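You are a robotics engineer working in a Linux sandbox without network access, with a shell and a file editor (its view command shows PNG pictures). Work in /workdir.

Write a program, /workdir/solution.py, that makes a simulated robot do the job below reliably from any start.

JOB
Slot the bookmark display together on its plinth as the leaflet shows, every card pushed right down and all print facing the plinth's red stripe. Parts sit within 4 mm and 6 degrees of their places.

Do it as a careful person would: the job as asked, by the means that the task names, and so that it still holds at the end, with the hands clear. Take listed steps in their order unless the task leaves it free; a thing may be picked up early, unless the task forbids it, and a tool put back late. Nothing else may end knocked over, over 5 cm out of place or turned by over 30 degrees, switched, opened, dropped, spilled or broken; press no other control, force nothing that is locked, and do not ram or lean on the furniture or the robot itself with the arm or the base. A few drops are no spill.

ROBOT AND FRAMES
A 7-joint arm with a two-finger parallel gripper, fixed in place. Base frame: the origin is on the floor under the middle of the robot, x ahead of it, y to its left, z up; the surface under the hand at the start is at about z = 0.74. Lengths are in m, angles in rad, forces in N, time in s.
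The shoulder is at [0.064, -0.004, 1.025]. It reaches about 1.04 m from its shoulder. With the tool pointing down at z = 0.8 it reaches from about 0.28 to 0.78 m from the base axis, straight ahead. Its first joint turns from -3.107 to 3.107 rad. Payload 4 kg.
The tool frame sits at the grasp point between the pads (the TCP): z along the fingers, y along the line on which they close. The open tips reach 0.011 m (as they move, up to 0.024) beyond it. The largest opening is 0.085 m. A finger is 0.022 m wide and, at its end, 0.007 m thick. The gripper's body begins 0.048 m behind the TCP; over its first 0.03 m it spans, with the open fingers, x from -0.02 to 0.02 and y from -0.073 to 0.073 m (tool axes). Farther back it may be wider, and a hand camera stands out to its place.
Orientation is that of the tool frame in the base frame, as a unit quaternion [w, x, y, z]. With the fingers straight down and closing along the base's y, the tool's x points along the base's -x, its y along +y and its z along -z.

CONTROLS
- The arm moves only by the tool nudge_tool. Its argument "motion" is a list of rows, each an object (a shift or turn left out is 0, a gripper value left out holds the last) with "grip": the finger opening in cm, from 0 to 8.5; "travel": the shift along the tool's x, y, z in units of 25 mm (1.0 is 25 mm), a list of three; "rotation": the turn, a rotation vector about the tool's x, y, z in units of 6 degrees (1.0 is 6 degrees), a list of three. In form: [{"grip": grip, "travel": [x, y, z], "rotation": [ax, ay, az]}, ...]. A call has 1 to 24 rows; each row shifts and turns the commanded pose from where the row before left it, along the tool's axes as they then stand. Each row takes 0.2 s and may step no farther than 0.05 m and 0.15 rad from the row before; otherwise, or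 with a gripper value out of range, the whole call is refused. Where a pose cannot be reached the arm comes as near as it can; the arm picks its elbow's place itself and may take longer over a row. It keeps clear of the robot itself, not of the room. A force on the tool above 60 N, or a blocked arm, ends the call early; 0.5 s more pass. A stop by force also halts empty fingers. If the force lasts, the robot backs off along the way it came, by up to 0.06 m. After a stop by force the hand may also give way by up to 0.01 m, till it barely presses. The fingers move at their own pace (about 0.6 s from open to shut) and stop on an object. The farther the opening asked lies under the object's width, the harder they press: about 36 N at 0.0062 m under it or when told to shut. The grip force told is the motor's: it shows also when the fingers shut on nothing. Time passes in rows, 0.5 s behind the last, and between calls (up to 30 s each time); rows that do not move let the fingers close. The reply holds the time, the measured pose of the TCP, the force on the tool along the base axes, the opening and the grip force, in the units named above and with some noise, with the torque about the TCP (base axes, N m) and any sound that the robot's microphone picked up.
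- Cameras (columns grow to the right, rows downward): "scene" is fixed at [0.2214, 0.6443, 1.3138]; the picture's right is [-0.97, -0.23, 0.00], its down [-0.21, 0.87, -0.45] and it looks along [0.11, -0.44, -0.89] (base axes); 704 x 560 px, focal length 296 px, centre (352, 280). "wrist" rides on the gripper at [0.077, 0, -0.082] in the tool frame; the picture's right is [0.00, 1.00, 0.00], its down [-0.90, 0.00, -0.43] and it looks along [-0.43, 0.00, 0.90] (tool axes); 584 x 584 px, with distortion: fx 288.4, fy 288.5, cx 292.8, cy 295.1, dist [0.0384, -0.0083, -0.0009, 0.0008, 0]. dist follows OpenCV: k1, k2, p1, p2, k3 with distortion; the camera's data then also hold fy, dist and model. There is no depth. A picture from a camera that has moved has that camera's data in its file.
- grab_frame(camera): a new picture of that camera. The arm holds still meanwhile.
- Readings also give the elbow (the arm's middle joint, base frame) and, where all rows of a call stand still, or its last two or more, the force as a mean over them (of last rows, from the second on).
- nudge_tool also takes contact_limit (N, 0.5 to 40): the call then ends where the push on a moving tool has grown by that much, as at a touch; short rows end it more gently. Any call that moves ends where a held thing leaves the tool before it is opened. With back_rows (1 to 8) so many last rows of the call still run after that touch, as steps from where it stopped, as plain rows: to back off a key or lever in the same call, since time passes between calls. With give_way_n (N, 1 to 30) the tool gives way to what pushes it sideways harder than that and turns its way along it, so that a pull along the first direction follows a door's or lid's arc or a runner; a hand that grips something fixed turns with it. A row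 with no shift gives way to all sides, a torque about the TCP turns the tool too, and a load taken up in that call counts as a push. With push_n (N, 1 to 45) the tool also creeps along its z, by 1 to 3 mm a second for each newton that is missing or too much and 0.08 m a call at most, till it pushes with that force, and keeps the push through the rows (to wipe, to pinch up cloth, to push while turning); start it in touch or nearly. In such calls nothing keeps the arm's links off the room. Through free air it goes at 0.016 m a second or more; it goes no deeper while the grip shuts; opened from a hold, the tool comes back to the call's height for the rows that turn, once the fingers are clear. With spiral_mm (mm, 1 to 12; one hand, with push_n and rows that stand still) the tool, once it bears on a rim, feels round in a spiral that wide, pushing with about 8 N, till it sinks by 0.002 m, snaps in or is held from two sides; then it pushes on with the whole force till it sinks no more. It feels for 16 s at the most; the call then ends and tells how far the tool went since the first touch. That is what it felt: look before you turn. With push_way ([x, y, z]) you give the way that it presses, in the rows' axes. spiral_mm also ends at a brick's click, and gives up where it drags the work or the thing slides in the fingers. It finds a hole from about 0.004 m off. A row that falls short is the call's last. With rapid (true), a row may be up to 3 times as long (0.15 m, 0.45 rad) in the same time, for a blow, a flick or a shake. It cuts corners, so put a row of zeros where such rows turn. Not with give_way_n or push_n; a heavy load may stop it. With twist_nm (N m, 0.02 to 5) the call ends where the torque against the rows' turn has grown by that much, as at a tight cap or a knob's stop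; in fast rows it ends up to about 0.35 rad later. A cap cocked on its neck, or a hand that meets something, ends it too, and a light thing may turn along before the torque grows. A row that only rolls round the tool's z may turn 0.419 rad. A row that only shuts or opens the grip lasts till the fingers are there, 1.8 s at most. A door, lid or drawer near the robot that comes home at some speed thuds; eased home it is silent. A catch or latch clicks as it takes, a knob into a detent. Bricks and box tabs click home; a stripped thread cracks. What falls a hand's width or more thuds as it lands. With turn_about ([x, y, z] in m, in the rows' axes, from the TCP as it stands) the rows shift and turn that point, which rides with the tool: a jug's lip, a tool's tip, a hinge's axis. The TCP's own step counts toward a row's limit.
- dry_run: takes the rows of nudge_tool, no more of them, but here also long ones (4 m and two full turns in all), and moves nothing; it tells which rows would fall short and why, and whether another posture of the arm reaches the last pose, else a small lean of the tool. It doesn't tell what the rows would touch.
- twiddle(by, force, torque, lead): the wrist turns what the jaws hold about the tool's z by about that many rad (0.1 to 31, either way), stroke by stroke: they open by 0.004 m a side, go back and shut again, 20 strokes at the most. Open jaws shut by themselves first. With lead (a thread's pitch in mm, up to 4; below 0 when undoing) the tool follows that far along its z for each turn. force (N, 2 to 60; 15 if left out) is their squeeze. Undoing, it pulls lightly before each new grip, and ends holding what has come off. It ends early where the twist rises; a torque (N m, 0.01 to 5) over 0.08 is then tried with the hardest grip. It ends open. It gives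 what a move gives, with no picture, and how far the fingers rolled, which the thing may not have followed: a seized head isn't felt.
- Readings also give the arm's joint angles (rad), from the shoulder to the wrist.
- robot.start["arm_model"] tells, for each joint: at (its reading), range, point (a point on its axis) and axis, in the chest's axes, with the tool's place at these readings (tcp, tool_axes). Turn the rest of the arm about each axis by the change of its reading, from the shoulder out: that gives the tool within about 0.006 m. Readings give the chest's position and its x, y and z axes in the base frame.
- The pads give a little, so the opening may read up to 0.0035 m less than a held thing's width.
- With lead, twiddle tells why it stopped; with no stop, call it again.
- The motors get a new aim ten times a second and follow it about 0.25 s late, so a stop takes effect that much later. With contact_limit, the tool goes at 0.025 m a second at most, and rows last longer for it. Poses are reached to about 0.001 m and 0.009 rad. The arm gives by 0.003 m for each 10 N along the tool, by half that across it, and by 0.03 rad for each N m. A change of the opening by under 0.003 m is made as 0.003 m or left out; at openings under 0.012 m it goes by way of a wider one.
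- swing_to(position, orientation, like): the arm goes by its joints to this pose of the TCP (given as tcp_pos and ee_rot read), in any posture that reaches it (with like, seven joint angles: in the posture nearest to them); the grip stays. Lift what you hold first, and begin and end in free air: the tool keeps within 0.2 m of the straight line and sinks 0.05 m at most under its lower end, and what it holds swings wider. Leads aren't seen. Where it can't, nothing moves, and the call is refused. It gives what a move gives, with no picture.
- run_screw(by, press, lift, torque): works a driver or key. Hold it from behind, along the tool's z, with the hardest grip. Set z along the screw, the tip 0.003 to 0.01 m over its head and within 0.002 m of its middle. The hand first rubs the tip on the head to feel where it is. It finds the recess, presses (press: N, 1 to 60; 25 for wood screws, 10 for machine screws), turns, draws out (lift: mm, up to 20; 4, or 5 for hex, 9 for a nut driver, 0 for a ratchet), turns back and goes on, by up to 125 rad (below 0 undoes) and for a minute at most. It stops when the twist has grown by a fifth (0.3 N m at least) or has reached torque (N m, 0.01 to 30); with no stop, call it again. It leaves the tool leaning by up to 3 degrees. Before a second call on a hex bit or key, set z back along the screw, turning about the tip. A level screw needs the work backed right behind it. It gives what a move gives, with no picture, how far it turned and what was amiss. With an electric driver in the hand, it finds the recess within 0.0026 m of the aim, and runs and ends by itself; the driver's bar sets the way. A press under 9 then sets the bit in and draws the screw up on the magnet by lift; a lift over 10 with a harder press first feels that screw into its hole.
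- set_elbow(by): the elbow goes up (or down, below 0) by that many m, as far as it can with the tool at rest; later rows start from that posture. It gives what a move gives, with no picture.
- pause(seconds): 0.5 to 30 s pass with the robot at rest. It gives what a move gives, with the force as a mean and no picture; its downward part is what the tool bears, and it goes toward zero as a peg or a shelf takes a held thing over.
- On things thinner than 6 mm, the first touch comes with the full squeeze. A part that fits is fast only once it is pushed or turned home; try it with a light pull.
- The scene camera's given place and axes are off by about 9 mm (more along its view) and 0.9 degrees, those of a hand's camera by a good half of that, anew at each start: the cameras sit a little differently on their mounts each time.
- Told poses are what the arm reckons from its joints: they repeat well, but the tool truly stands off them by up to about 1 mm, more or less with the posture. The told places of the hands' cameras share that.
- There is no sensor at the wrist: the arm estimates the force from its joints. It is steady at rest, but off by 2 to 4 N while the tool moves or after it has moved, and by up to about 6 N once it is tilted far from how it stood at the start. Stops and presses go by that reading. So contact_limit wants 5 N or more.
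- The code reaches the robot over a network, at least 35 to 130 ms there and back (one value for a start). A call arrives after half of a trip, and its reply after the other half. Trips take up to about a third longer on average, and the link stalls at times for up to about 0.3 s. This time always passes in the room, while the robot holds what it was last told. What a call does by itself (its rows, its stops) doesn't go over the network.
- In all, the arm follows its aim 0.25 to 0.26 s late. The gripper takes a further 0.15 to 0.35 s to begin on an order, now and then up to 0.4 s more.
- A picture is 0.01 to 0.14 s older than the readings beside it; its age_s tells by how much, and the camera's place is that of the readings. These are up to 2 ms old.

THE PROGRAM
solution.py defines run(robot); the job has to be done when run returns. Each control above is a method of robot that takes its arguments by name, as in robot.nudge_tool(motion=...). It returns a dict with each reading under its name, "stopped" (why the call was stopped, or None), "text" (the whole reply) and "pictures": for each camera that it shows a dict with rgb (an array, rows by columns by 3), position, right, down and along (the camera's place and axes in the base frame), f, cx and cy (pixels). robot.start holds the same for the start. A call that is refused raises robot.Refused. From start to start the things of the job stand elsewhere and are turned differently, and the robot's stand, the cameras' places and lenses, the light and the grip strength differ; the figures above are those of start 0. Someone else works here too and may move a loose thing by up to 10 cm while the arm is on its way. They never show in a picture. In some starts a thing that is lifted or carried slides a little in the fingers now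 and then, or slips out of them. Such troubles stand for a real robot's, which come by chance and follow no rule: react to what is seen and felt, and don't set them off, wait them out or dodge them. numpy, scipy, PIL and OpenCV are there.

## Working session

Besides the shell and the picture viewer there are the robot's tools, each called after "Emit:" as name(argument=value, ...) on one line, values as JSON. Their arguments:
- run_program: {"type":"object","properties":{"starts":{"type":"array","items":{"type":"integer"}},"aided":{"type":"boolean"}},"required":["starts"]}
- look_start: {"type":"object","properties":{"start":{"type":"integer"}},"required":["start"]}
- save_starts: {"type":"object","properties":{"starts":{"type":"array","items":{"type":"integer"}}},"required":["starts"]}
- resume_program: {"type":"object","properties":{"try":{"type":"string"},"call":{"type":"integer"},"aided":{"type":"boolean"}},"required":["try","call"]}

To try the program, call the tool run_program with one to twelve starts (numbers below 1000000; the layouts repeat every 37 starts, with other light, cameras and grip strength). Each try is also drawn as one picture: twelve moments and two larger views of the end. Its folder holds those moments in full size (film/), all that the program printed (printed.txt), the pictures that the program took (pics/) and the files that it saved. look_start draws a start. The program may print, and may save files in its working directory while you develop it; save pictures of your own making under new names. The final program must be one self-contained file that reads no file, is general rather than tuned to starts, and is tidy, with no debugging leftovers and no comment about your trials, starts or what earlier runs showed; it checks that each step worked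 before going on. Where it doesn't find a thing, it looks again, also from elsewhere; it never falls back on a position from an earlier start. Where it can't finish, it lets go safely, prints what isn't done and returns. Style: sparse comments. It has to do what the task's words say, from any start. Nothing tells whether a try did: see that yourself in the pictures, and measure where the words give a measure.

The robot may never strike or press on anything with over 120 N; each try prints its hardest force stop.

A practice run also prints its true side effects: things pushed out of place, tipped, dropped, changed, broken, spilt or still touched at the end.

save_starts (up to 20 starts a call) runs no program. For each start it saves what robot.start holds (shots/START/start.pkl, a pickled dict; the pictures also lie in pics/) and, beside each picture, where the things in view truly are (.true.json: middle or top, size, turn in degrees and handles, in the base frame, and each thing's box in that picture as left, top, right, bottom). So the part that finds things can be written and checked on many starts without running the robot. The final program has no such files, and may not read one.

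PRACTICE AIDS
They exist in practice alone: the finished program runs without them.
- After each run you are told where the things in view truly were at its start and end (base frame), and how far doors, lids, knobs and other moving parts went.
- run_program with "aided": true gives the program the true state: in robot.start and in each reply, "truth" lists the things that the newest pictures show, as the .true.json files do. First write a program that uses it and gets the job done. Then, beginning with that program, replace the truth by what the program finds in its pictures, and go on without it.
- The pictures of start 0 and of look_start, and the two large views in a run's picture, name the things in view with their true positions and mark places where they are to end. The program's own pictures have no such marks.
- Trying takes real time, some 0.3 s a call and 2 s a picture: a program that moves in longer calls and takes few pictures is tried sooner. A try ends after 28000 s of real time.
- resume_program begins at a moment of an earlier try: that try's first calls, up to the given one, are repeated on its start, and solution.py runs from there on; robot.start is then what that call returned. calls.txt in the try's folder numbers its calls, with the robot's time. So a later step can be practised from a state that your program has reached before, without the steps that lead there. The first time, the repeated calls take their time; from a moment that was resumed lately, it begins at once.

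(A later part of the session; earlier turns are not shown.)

Emit:
run_program(starts=[0,4,6,8,19,21,22,23,24,26,27,28], aided=true)

```text
start 0: the program ran to its end; ended at 156 s after 65 calls; force stops 0; side effects: none; picture: runs/049_start0/film.png
truly, at the start (base frame, m): display plinth middle [0.407, 0.468, 0.746], turned 134.0 degrees; yellow tier card middle [0.576, 0.238, 0.781], turned -26.0 degrees; orange tier card middle [0.597, 0.282, 0.793], turned -26.0 degrees; red tier card middle [0.618, 0.325, 0.804], turned -26.0 degrees; header card middle [0.639, 0.368, 0.818], turned -26.0 degrees; side card middle [0.334, 0.633, 0.809], turned -13.0 degrees; side card middle [0.226, 0.658, 0.809], turned -13.0 degrees; divider card middle [0.278, 0.635, 0.813], turned -13.0 degrees; grooved card holder middle [0.608, 0.303, 0.753], turned -26.0 degrees; grooved card holder middle [0.28, 0.645, 0.753], turned 77.0 degrees; bookmark display leaflet middle [0.572, 0.691, 0.873], turned -41.0 degrees
truly, at the end (base frame, m): display plinth middle [0.407, 0.468, 0.746], turned 134.0 degrees; yellow tier card middle [0.576, 0.238, 0.781], turned -26.0 degrees; orange tier card middle [0.597, 0.282, 0.793], turned -26.0 degrees; red tier card middle [0.618, 0.325, 0.804], turned -26.0 degrees; header card middle [0.639, 0.368, 0.818], turned -26.0 degrees; side card middle [0.419, 0.588, 0.753], turned -124.0 degrees; side card middle [0.227, 0.657, 0.809], turned -13.0 degrees; divider card middle [0.278, 0.635, 0.813], turned -13.0 degrees; bookmark display leaflet middle [0.572, 0.691, 0.873], turned -41.0 degrees; grooved card holder middle [0.28, 0.645, 0.753], turned 77.0 degrees; grooved card holder middle [0.608, 0.303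, 0.753], turned -26.0 degrees
DROP side card 1 ['carry', 'fetch', 'place'] t 82.7 [0.3544, 0.5837, 0.9983] call 37
  refused swing_to ['look_round', 'seek'] it found no way there; nothing moved
  refused swing_to ['look_round', 'seek'] it found no way there; nothing moved
  seek side card 1 calls 39-63 69s base None true[ 0.6 -0.7 -0.7] yaw -150.6 tilt 92/92
  plan none 8s
  rescue side card 1 calls 63-63 0s base None 
Not done: the side card 1 lies where the fingers can't get round it
t 155.8 calls 63

start 4: the program ran to its end; ended at 315 s after 149 calls; force stops 0; side effects: none; picture: runs/049_start4/film.png
truly, at the start (base frame, m): display plinth middle [0.406, 0.48, 0.746], turned -149.0 degrees; yellow tier card middle [0.524, 0.257, 0.781], turned -20.0 degrees; orange tier card middle [0.54, 0.302, 0.793], turned -20.0 degrees; red tier card middle [0.557, 0.347, 0.804], turned -20.0 degrees; header card middle [0.574, 0.392, 0.818], turned -20.0 degrees; side card middle [0.231, 0.559, 0.809], turned -57.0 degrees; side card middle [0.171, 0.651, 0.809], turned -57.0 degrees; divider card middle [0.193, 0.6, 0.813], turned -57.0 degrees; grooved card holder middle [0.201, 0.605, 0.753], turned 33.0 degrees
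truly, at the end (base frame, m): display plinth middle [0.405, 0.479, 0.746], turned -149.0 degrees; yellow tier card middle [0.524, 0.257, 0.781], turned -20.0 degrees; orange tier card middle [0.54, 0.302, 0.793], turned -20.0 degrees; red tier card middle [0.557, 0.347, 0.804], turned -20.0 degrees; header card middle [0.574, 0.392, 0.818], turned -20.0 degrees; side card middle [0.352, 0.447, 0.804], turned -149.0 degrees; side card middle [0.179, 0.656, 0.809], turned -57.0 degrees; divider card middle [0.201, 0.604, 0.813], turned -58.0 degrees; grooved card holder middle [0.21, 0.61, 0.753], turned 32.0 degrees; grooved card holder middle [0.549, 0.324, 0.753], turned -20.0 degrees; bookmark display leaflet middle [0.634, 0.659, 0.873], turned -58.0 degrees
  no lift side card 1 call 37
DROP side card 1 ['carry', 'fetch', 'place'] t 93.8 [0.2376, 0.5645, 0.9989] call 50
  seek side card 1 calls 52-66 35s base None true[0.6 0.5 0.4] yaw -178.1 tilt 96/97
  plan cost 5.2 open 0.025 pitch -42 at [-27.8  12.8  69.6] askew 0 lean 14 2s
  refused swing_to ['stand', 'rescue'] it found no way there; nothing moved
  feel side card 1
  no press side card 1 call 97
  feel side card 1
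  no press side card 1 call 111
  feel side card 1
  stand side card 1 calls 76-124 94s base 1 
  rescue side card 1 calls 66-124 143s base 1 
Not done: (test ends here) recovered
t 315.3 calls 148

start 6: the program ran to its end; ended at 352 s after 155 calls; force stops 0; side effects: cd front on the floor; picture: runs/049_start6/film.png
truly, at the start (base frame, m): display plinth middle [0.386, 0.363, 0.746], turned -178.0 degrees; yellow tier card middle [0.492, 0.091, 0.781], turned -38.0 degrees; orange tier card middle [0.522, 0.129, 0.793], turned -38.0 degrees; red tier card middle [0.551, 0.166, 0.804], turned -38.0 degrees; header card middle [0.581, 0.204, 0.818], turned -38.0 degrees; side card middle [0.256, 0.489, 0.809], turned -23.0 degrees; side card middle [0.155, 0.533, 0.809], turned -23.0 degrees; divider card middle [0.202, 0.502, 0.813], turned -23.0 degrees; grooved card holder middle [0.206, 0.511, 0.753], turned 67.0 degrees
truly, at the end (base frame, m): display plinth middle [0.388, 0.361, 0.746], turned -179.0 degrees; orange tier card middle [0.522, 0.129, 0.793], turned -38.0 degrees; red tier card middle [0.552, 0.166, 0.804], turned -38.0 degrees; header card middle [0.581, 0.204, 0.818], turned -38.0 degrees; side card middle [0.326, 0.36, 0.804], turned -179.0 degrees; side card middle [0.45, 0.362, 0.804], turned -179.0 degrees; divider card middle [0.202, 0.502, 0.813], turned -23.0 degrees; bookmark display leaflet middle [0.62, 0.544, 0.873], turned -66.0 degrees; grooved card holder middle [0.537, 0.148, 0.753], turned -38.0 degrees
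  feel side card 2
DROP yellow tier ['carry', 'fetch', 'place'] t 174.8 [0.4886, 0.1583, 0.9721] call 90
  refused swing_to ['look_round', 'seek'] it found no way there; nothing moved
  refused swing_to ['look_round', 'seek'] it found no way there; nothing moved
  stop ['look_round', 'seek', 'place'] None call 114
  refused swing_to ['look_round', 'seek'] it found no way there; nothing moved
  refused swing_to ['look_round', 'seek'] it found no way there; nothing moved
  stop ['look_round', 'seek', 'place'] None call 124
  refused swing_to ['look_round', 'seek'] it found no way there; nothing moved
  refused swing_to ['look_round', 'seek'] it found no way there; nothing moved
  stop ['look_round', 'seek', 'place'] None call 134
  refused swing_to ['look_round', 'seek'] it found no way there; nothing moved
  refused swing_to ['look_round', 'seek'] it found no way there; nothing moved
  stop ['look_round', 'seek', 'place'] None call 144
  seek yellow tier calls 92-147 175s base None true[774.  399.8 150.8] yaw 109.3 tilt 90/90
Not done: the yellow tier fell and was not found
t 352.1 calls 147

start 8: the program ran to its end; ended at 224 s after 107 calls; force stops 0; side effects: none; picture: runs/049_start8/film.png
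truly, at the start (base frame, m): display plinth middle [0.372, 0.45, 0.746], turned -134.0 degrees; yellow tier card middle [0.532, 0.213, 0.781], turned -29.0 degrees; orange tier card middle [0.555, 0.255, 0.793], turned -29.0 degrees; red tier card middle [0.578, 0.297, 0.804], turned -29.0 degrees; header card middle [0.601, 0.339, 0.818], turned -29.0 degrees; side card middle [0.265, 0.567, 0.809], turned -51.0 degrees; side card middle [0.195, 0.652, 0.809], turned -51.0 degrees; divider card middle [0.222, 0.603, 0.813], turned -51.0 degrees
truly, at the end (base frame, m): display plinth middle [0.372, 0.45, 0.746], turned -134.0 degrees; yellow tier card middle [0.557, 0.419, 0.745], turned 1.0 degrees; orange tier card middle [0.555, 0.255, 0.793], turned -29.0 degrees; red tier card middle [0.578, 0.297, 0.804], turned -29.0 degrees; header card middle [0.602, 0.339, 0.818], turned -29.0 degrees; side card middle [0.33, 0.406, 0.804], turned -134.0 degrees; side card middle [0.415, 0.495, 0.804], turned -134.0 degrees; divider card middle [0.222, 0.603, 0.813], turned -51.0 degrees; grooved card holder middle [0.566, 0.276, 0.753], turned -29.0 degrees; bookmark display leaflet middle [0.559, 0.684, 0.873], turned -35.0 degrees
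DROP yellow tier ['carry', 'fetch', 'place'] t 161.8 [0.4665, 0.3479, 0.972] call 84
  seek yellow tier calls 86-107 60s base None true[-1.1  0.3 -0.3] yaw 0.3 tilt 95/95
  plan none 3s
  rescue yellow tier calls 107-107 0s base None 
Not done: the yellow tier lies where the fingers can't get round it
t 223.9 calls 107

start 19: the program ran to its end; ended at 433 s after 219 calls; force stops 0; side effects: none; picture: runs/049_start19/film.png
truly, at the start (base frame, m): display plinth middle [0.293, 0.464, 0.746], turned -131.0 degrees; yellow tier card middle [0.469, 0.339, 0.781], turned -35.0 degrees; orange tier card middle [0.497, 0.378, 0.793], turned -35.0 degrees; red tier card middle [0.524, 0.418, 0.804], turned -35.0 degrees; header card middle [0.551, 0.457, 0.818], turned -35.0 degrees; side card middle [0.273, 0.655, 0.809], turned -51.0 degrees; side card middle [0.204, 0.741, 0.809], turned -51.0 degrees; divider card middle [0.23, 0.692, 0.813], turned -51.0 degrees
truly, at the end (base frame, m): display plinth middle [0.293, 0.465, 0.746], turned -131.0 degrees; yellow tier card middle [0.257, 0.496, 0.787], turned -131.0 degrees; orange tier card middle [0.287, 0.47, 0.799], turned -131.0 degrees; red tier card middle [0.316, 0.446, 0.81], turned -131.0 degrees; header card middle [0.551, 0.456, 0.818], turned -35.0 degrees; side card middle [0.253, 0.418, 0.804], turned -131.0 degrees; side card middle [0.334, 0.512, 0.804], turned -131.0 degrees; divider card middle [0.23, 0.693, 0.813], turned -51.0 degrees; grooved card holder middle [0.237, 0.699, 0.753], turned 39.0 degrees; grooved card holder middle [0.51, 0.397, 0.753], turned -35.0 degrees; bookmark display leaflet middle [0.486, 0.793, 0.873], turned -33.0 degrees
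DROP red tier ['carry', 'fetch', 'place'] t 248.3 [0.5238, 0.4179, 1.0241] call 134
  seek red tier calls 136-150 31s base None true[0.9 0.1 0.2] yaw 0.1 tilt 90/90
  plan cost 4.6 open 0.014 pitch -24 at [ 73.7   9.  128.7] askew 0 lean 15 9s
  refused swing_to ['stand', 'rescue'] it found no way there; nothing moved
  feel red tier
  no press red tier call 181
  feel red tier
  stand red tier calls 160-194 60s base 1 
  rescue red tier calls 150-194 115s base 1 
Not done: (test ends here) recovered
t 432.8 calls 218

start 21: the program ran to its end; ended at 723 s after 297 calls; force stops 0; side effects: none; picture: runs/049_start21/film.png
truly, at the start (base frame, m): display plinth middle [0.46, 0.324, 0.746], turned 73.0 degrees; yellow tier card middle [0.493, 0.083, 0.781], turned -72.0 degrees; orange tier card middle [0.538, 0.098, 0.793], turned -72.0 degrees; red tier card middle [0.584, 0.113, 0.804], turned -72.0 degrees; header card middle [0.629, 0.128, 0.818], turned -72.0 degrees; side card middle [0.289, 0.407, 0.809], turned -50.0 degrees; side card middle [0.218, 0.491, 0.809], turned -50.0 degrees; divider card middle [0.246, 0.442, 0.813], turned -50.0 degrees; grooved card holder middle [0.254, 0.449, 0.753], turned 40.0 degrees
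truly, at the end (base frame, m): display plinth middle [0.458, 0.325, 0.746], turned 73.0 degrees; yellow tier card middle [0.493, 0.083, 0.781], turned -72.0 degrees; orange tier card middle [0.538, 0.098, 0.793], turned -72.0 degrees; red tier card middle [0.584, 0.113, 0.804], turned -72.0 degrees; header card middle [0.629, 0.128, 0.818], turned -72.0 degrees; side card middle [0.475, 0.384, 0.804], turned 73.0 degrees; side card middle [0.254, 0.375, 0.809], turned -49.0 degrees; divider card middle [0.237, 0.405, 0.813], turned -47.0 degrees; grooved card holder middle [0.244, 0.41, 0.753], turned 43.0 degrees; bookmark display leaflet middle [0.655, 0.476, 0.873], turned -49.0 degrees; grooved card holder middle [0.561, 0.106, 0.753], turned -72.0 degrees
  feel side card 1
  no lift side card 2 call 67
DROP side card 2 ['carry', 'fetch', 'place'] t 164.0 [0.302, 0.4365, 0.9987] call 80
  seek side card 2 calls 82-96 32s base None true[-0.3  0.5  1.1] yaw -21.6 tilt 70/70
  plan cost 7.9 open 0.02 pitch -42 at [-63.5  14.6  56.1] askew 0 lean 44 4s
  rescue side card 2 calls 96-103 40s base None 
  seek side card 2 calls 103-118 36s base None true[-0.2  0.2  1. ] yaw -21.6 tilt 69/70
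  plan cost 7.9 open 0.02 pitch -42 at [-63.5  14.6  56.1] askew 0 lean 44 3s
  rescue side card 2 calls 118-125 34s base None 
  seek side card 2 calls 125-140 36s base None true[-0.6  0.6  1.1] yaw -21.7 tilt 70/70
  plan cost 7.9 open 0.02 pitch -42 at [-63.5  14.6  56.1] askew 0 lean 44 8s
  feel side card 2
DROP side card 2 ['watch', 'press', 'insert'] t 410.5 [0.1684, 0.449, 0.8389] call 162
  stand side card 2 calls 150-162 21s base None 
  rescue side card 2 calls 140-162 66s base None 
  seek side card 2 calls 164-185 59s base None true[ 0.3  0.6 -0.9] yaw -52.5 tilt 90/90
  plan cost 5.1 open 0.038 pitch -52 at [ 54.1  10.2 101.2] askew 0 lean 29 2s
  no sight side card 2 call 201
  stand side card 2 calls 195-207 16s base 1 
  rescue side card 2 calls 185-207 61s base 1 
  no locate side card 2 call 223
  refused swing_to ['look_round', 'seek'] it found no way there; nothing moved
  refused swing_to ['look_round', 'seek'] it found no way there; nothing moved
  seek side card 2 calls 223-248 73s base 1 true[ 0.2  0.5 -0.5] yaw -0.4 tilt 0/0
  no grab side card 2 call 255
  no grab side card 2 call 263
  no grab side card 2 call 271
  no grab side card 2 call 279
  no grab side card 2 call 287
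  no grab side card 2 call 295
Not done: the side card 2 could not be slotted in
t 722.7 calls 295

start 22: the program ran to its end; ended at 461 s after 210 calls; force stops 0; side effects: none; picture: runs/049_start22/film.png
truly, at the start (base frame, m): display plinth middle [0.385, 0.293, 0.746], turned -49.0 degrees; yellow tier card middle [0.545, 0.126, 0.781], turned -51.0 degrees; orange tier card middle [0.582, 0.156, 0.793], turned -51.0 degrees; red tier card middle [0.619, 0.187, 0.804], turned -51.0 degrees; header card middle [0.656, 0.217, 0.818], turned -51.0 degrees; side card middle [0.232, 0.381, 0.809], turned -31.0 degrees; side card middle [0.139, 0.438, 0.809], turned -31.0 degrees; divider card middle [0.18, 0.401, 0.813], turned -31.0 degrees; grooved card holder middle [0.185, 0.409, 0.753], turned 59.0 degrees
truly, at the end (base frame, m): display plinth middle [0.385, 0.292, 0.746], turned -49.0 degrees; yellow tier card middle [0.35, 0.261, 0.787], turned -49.0 degrees; orange tier card middle [0.379, 0.286, 0.799], turned -49.0 degrees; red tier card middle [0.408, 0.312, 0.81], turned -49.0 degrees; header card middle [0.655, 0.217, 0.818], turned -50.0 degrees; side card middle [0.426, 0.246, 0.804], turned -49.0 degrees; side card middle [0.345, 0.339, 0.804], turned -49.0 degrees; divider card middle [0.182, 0.4, 0.813], turned -31.0 degrees; grooved card holder middle [0.188, 0.408, 0.753], turned 59.0 degrees; grooved card holder middle [0.6, 0.171, 0.753], turned -50.0 degrees; bookmark display leaflet middle [0.621, 0.509, 0.873], turned -57.0 degrees
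DROP red tier ['carry', 'fetch', 'place'] t 258.6 [0.5138, 0.2783, 1.024] call 133
  seek red tier calls 135-155 70s base None true[ 0.3 -0.1  0.2] yaw -0.1 tilt 90/90
  plan cost 2.7 open 0.021 pitch -24 at [ 60.5   6.4 116.9] askew 0 lean 15 9s
  refused swing_to ['stand', 'rescue'] it found no way there; nothing moved
  feel red tier
  stand red tier calls 165-185 40s base 1 
  rescue red tier calls 155-185 80s base 1 
Not done: (test ends here) recovered
t 460.6 calls 209

start 23: the program ran to its end; ended at 497 s after 236 calls; force stops 0; side effects: none; picture: runs/049_start23/film.png
truly, at the start (base frame, m): display plinth middle [0.39, 0.496, 0.746], turned -43.0 degrees; yellow tier card middle [0.449, 0.224, 0.781], turned -67.0 degrees; orange tier card middle [0.494, 0.243, 0.793], turned -67.0 degrees; red tier card middle [0.538, 0.262, 0.804], turned -67.0 degrees; header card middle [0.582, 0.281, 0.818], turned -67.0 degrees; side card middle [0.268, 0.558, 0.809], turned -43.0 degrees; side card middle [0.188, 0.633, 0.809], turned -43.0 degrees; divider card middle [0.222, 0.588, 0.813], turned -43.0 degrees; grooved card holder middle [0.516, 0.252, 0.753], turned -67.0 degrees
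truly, at the end (base frame, m): display plinth middle [0.391, 0.496, 0.746], turned -43.0 degrees; yellow tier card middle [0.358, 0.461, 0.787], turned -43.0 degrees; orange tier card middle [0.494, 0.243, 0.793], turned -67.0 degrees; red tier card middle [0.537, 0.262, 0.804], turned -67.0 degrees; header card middle [0.581, 0.281, 0.818], turned -67.0 degrees; side card middle [0.436, 0.454, 0.804], turned -43.0 degrees; side card middle [0.346, 0.538, 0.804], turned -43.0 degrees; divider card middle [0.223, 0.587, 0.813], turned -42.0 degrees; grooved card holder middle [0.23, 0.594, 0.753], turned 48.0 degrees; grooved card holder middle [0.515, 0.252, 0.753], turned -67.0 degrees; bookmark display leaflet middle [0.496, 0.661, 0.873], turned -44.0 degrees
  feel side card 2
DROP yellow tier ['carry', 'fetch', 'place'] t 159.4 [0.4487, 0.2482, 0.9718] call 88
  refused swing_to ['look_round', 'seek'] it found no way there; nothing moved
  refused swing_to ['look_round', 'seek'] it found no way there; nothing moved
  stop ['look_round', 'seek', 'place'] None call 98
  seek yellow tier calls 90-109 33s base None true[ 0.5  0.4 -0.3] yaw -0.1 tilt 114/114
  plan cost 6.9 open 0.014 pitch -33 at [90.5 11.2 18.7] askew 90 lean 0 27s
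  refused swing_to ['stand', 'rescue'] it found no way there; nothing moved
  feel yellow tier
  no press yellow tier call 140
  feel yellow tier
  no press yellow tier call 154
  feel yellow tier
  stand yellow tier calls 119-167 105s base None 
  rescue yellow tier calls 109-167 161s base None 
  seek yellow tier calls 167-182 32s base None true[ 0.1 -0.3 -1.1] yaw 150.0 tilt 90/90
  plan cost 0.7 open 0.013 pitch 0 at [-28.8   0.   73.4] askew 0 lean 15 4s
  refused swing_to ['stand', 'rescue'] it found no way there; nothing moved
  stand yellow tier calls 192-208 24s base 2 
  rescue yellow tier calls 182-208 67s base 2 
Not done: (test ends here) recovered
t 497.4 calls 232

start 24: the program ran to its end; ended at 550 s after 288 calls; force stops 0; side effects: none; picture: runs/049_start24/film.png
truly, at the start (base frame, m): display plinth middle [0.389, 0.327, 0.746], turned -144.0 degrees; yellow tier card middle [0.481, 0.12, 0.781], turned -72.0 degrees; orange tier card middle [0.527, 0.135, 0.793], turned -72.0 degrees; red tier card middle [0.572, 0.15, 0.804], turned -72.0 degrees; header card middle [0.618, 0.164, 0.818], turned -72.0 degrees; side card middle [0.26, 0.382, 0.809], turned -44.0 degrees; side card middle [0.181, 0.459, 0.809], turned -44.0 degrees; divider card middle [0.213, 0.413, 0.813], turned -44.0 degrees; grooved card holder middle [0.549, 0.142, 0.753], turned -72.0 degrees
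truly, at the end (base frame, m): display plinth middle [0.389, 0.327, 0.746], turned -146.0 degrees; yellow tier card middle [0.363, 0.367, 0.787], turned -146.0 degrees; orange tier card middle [0.384, 0.334, 0.799], turned -146.0 degrees; red tier card middle [0.405, 0.303, 0.81], turned -146.0 degrees; header card middle [0.417, 0.286, 0.88], turned -146.0 degrees; side card middle [0.338, 0.293, 0.804], turned -146.0 degrees; side card middle [0.441, 0.361, 0.804], turned -146.0 degrees; divider card middle [0.384, 0.335, 0.819], turned -146.0 degrees; grooved card holder middle [0.22, 0.419, 0.753], turned 44.0 degrees; bookmark display leaflet middle [0.633, 0.521, 0.873], turned -58.0 degrees; grooved card holder middle [0.549, 0.142, 0.753], turned -73.0 degrees
DROP header ['carry', 'fetch', 'place'] t 330.3 [0.5041, 0.2411, 1.0261] call 182
  seek header calls 184-204 62s base None true[-0.6 -0.5  0.7] yaw -0.1 tilt 90/90
  plan cost 2.0 open 0.013 pitch 0 at [  7.1   0.  149. ] askew 0 lean 30 5s
  refused swing_to ['stand', 'rescue'] it found no way there; nothing moved
  feel header
  no press header call 235
  feel header
  no press header call 249
  feel header
  stand header calls 214-262 81s base 1 
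  rescue header calls 204-262 119s base 1 
Not done: (test ends here) recovered
t 550.1 calls 287

start 26: the program ran to its end; ended at 460 s after 217 calls; force stops 0; side effects: none; picture: runs/049_start26/film.png
truly, at the start (base frame, m): display plinth middle [0.413, 0.369, 0.746], turned -41.0 degrees; yellow tier card middle [0.587, 0.187, 0.781], turned -41.0 degrees; orange tier card middle [0.618, 0.223, 0.793], turned -41.0 degrees; red tier card middle [0.65, 0.26, 0.804], turned -41.0 degrees; header card middle [0.681, 0.296, 0.818], turned -41.0 degrees; side card middle [0.351, 0.559, 0.809], turned -43.0 degrees; side card middle [0.271, 0.635, 0.809], turned -43.0 degrees; divider card middle [0.304, 0.59, 0.813], turned -43.0 degrees; grooved card holder middle [0.634, 0.241, 0.753], turned -41.0 degrees
truly, at the end (base frame, m): display plinth middle [0.413, 0.369, 0.746], turned -41.0 degrees; yellow tier card middle [0.382, 0.333, 0.787], turned -41.0 degrees; orange tier card middle [0.616, 0.221, 0.793], turned -41.0 degrees; red tier card middle [0.648, 0.258, 0.804], turned -41.0 degrees; header card middle [0.679, 0.294, 0.818], turned -41.0 degrees; side card middle [0.46, 0.329, 0.804], turned -41.0 degrees; side card middle [0.366, 0.409, 0.804], turned -41.0 degrees; divider card middle [0.301, 0.588, 0.813], turned -43.0 degrees; grooved card holder middle [0.308, 0.595, 0.753], turned 47.0 degrees; grooved card holder middle [0.632, 0.239, 0.753], turned -41.0 degrees; bookmark display leaflet middle [0.593, 0.613, 0.873], turned -45.0 degrees
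DROP yellow tier ['carry', 'fetch', 'place'] t 150.6 [0.5868, 0.1871, 0.9726] call 85
  seek yellow tier calls 87-102 38s base None true[ 0.5  0.3 -0.7] yaw 0.1 tilt 114/114
  plan cost 7.3 open 0.028 pitch -52 at [78.2 13.7 18.7] askew 90 lean 0 8s
  refused swing_to ['stand', 'rescue'] it found no way there; nothing moved
  feel yellow tier
  no press yellow tier call 133
  feel yellow tier
  stand yellow tier calls 112-146 75s base None 
  rescue yellow tier calls 102-146 127s base None 
  seek yellow tier calls 146-161 34s base None true[ 0.6 -0.2 -0.8] yaw -1.9 tilt 90/90
  plan cost 0.7 open 0.013 pitch 0 at [-28.8   0.   73.4] askew 0 lean 15 8s
  refused swing_to ['stand', 'rescue'] it found no way there; nothing moved
  feel yellow tier
  stand yellow tier calls 171-191 32s base 2 
  rescue yellow tier calls 161-191 73s base 2 
Not done: (test ends here) recovered
t 459.5 calls 215

start 27: the program ran to its end; ended at 391 s after 187 calls; force stops 0; side effects: none; picture: runs/049_start27/film.png
truly, at the start (base frame, m): display plinth middle [0.488, 0.399, 0.746], turned -34.0 degrees; yellow tier card middle [0.597, 0.24, 0.781], turned -61.0 degrees; orange tier card middle [0.639, 0.264, 0.793], turned -61.0 degrees; red tier card middle [0.681, 0.287, 0.804], turned -61.0 degrees; header card middle [0.723, 0.31, 0.818], turned -61.0 degrees; side card middle [0.333, 0.564, 0.809], turned -18.0 degrees; side card middle [0.228, 0.597, 0.809], turned -18.0 degrees; divider card middle [0.277, 0.571, 0.813], turned -18.0 degrees; grooved card holder middle [0.28, 0.58, 0.753], turned 72.0 degrees
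truly, at the end (base frame, m): display plinth middle [0.487, 0.399, 0.746], turned -34.0 degrees; yellow tier card middle [0.46, 0.359, 0.787], turned -34.0 degrees; orange tier card middle [0.639, 0.264, 0.793], turned -61.0 degrees; red tier card middle [0.681, 0.287, 0.804], turned -61.0 degrees; header card middle [0.723, 0.31, 0.818], turned -61.0 degrees; side card middle [0.538, 0.364, 0.804], turned -34.0 degrees; side card middle [0.436, 0.434, 0.804], turned -34.0 degrees; divider card middle [0.277, 0.571, 0.813], turned -18.0 degrees; bookmark display leaflet middle [0.698, 0.61, 0.873], turned -51.0 degrees; grooved card holder middle [0.66, 0.275, 0.753], turned -61.0 degrees
  no lift side card 2 call 62
DROP orange tier ['carry', 'fetch', 'place'] t 207.3 [0.6012, 0.3111, 0.9938] call 123
  refused swing_to ['look_round', 'seek'] it found no way there; nothing moved
  refused swing_to ['look_round', 'seek'] it found no way there; nothing moved
  stop ['look_round', 'seek', 'place'] None call 146
  refused swing_to ['look_round', 'seek'] it found no way there; nothing moved
  refused swing_to ['look_round', 'seek'] it found no way there; nothing moved
  stop ['look_round', 'seek', 'place'] None call 156
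  refused swing_to ['look_round', 'seek'] it found no way there; nothing moved
  refused swing_to ['look_round', 'seek'] it found no way there; nothing moved
  stop ['look_round', 'seek', 'place'] None call 166
  refused swing_to ['look_round', 'seek'] it found no way there; nothing moved
  refused swing_to ['look_round', 'seek'] it found no way there; nothing moved
  stop ['look_round', 'seek', 'place'] None call 176
  seek orange tier calls 125-179 181s base None true[ 146.   162.8 -176.4] yaw 79.7 tilt 90/0
Not done: the orange tier fell and was not found
t 391.0 calls 179

start 28: the program ran to its end; ended at 451 s after 252 calls; force stops 0; side effects: none; picture: runs/049_start28/film.png
truly, at the start (base frame, m): display plinth middle [0.332, 0.386, 0.746], turned -33.0 degrees; yellow tier card middle [0.454, 0.165, 0.781], turned -53.0 degrees; orange tier card middle [0.492, 0.195, 0.793], turned -53.0 degrees; red tier card middle [0.531, 0.224, 0.804], turned -53.0 degrees; header card middle [0.569, 0.253, 0.818], turned -53.0 degrees; side card middle [0.242, 0.555, 0.809], turned -52.0 degrees; side card middle [0.175, 0.642, 0.809], turned -52.0 degrees; divider card middle [0.2, 0.592, 0.813], turned -52.0 degrees; grooved card holder middle [0.208, 0.598, 0.753], turned 38.0 degrees
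truly, at the end (base frame, m): display plinth middle [0.332, 0.384, 0.746], turned -32.0 degrees; yellow tier card middle [0.307, 0.343, 0.787], turned -32.0 degrees; orange tier card middle [0.327, 0.376, 0.799], turned -32.0 degrees; red tier card middle [0.347, 0.408, 0.81], turned -32.0 degrees; header card middle [0.568, 0.253, 0.818], turned -52.0 degrees; side card middle [0.385, 0.351, 0.804], turned -32.0 degrees; side card middle [0.28, 0.417, 0.804], turned -32.0 degrees; divider card middle [0.327, 0.375, 0.819], turned -32.0 degrees; grooved card holder middle [0.212, 0.594, 0.753], turned 38.0 degrees; grooved card holder middle [0.511, 0.209, 0.753], turned -52.0 degrees
DROP divider ['carry', 'fetch', 'place'] t 252.1 [0.2928, 0.4771, 1.0298] call 158
  seek divider calls 160-180 63s base None true[-0.7 -0.9 -0.4] yaw 91.1 tilt 90/90
  plan cost 5.6 open 0.016 pitch -33 at [ 54.5  12.  110.3] askew 0 lean 75 7s
  refused swing_to ['stand', 'rescue'] it found no way there; nothing moved
  refused swing_to ['stand', 'rescue'] it found no way there; nothing moved
  refused swing_to ['stand', 'rescue'] it found no way there; nothing moved
  refused swing_to ['stand', 'rescue'] it found no way there; nothing moved
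  feel divider
  no press divider call 209
  feel divider
  stand divider calls 190-222 46s base 1 
  rescue divider calls 180-222 83s base 1 
Not done: (test ends here) recovered
t 450.5 calls 248
```

```bash
cd /workdir; ls; wc -l src/*.py; ls dev; cat mk
```

```text
dev
mk
mont.py
pics
runs
shots
solution.py
src
start0
tab.py
truth.pkl
v
  222 src/a_geom.py
  212 src/b_view.py
  211 src/c_arm.py
  143 src/d_find.py
  100 src/d_hunt.py
  158 src/d_plan.py
  460 src/e_job.py
 1506 total
base.py
cal0.py
chk_outline.py
dbg.py
dbg_v1.py
e1.py
e10.py
e11.py
e2.py
e3.py
e4.py
e5.py
e6.py
e7.py
e8.py
e9.py
ed.py
hunt_lines.py
inject.py
k1.py
log.py
off.py
ov.py
res.py
sc.py
sh2.py
src_v1
t20.py
t21.py
t22.py
t24.py
t30.py
t31.py
t40.py
t41.py
t42.py
t43.py
true30.pkl
vis0.py
xlib.py
#!/bin/bash
cd /workdir; cat src/*.py dev/dbg.py "$@" > solution.py
```

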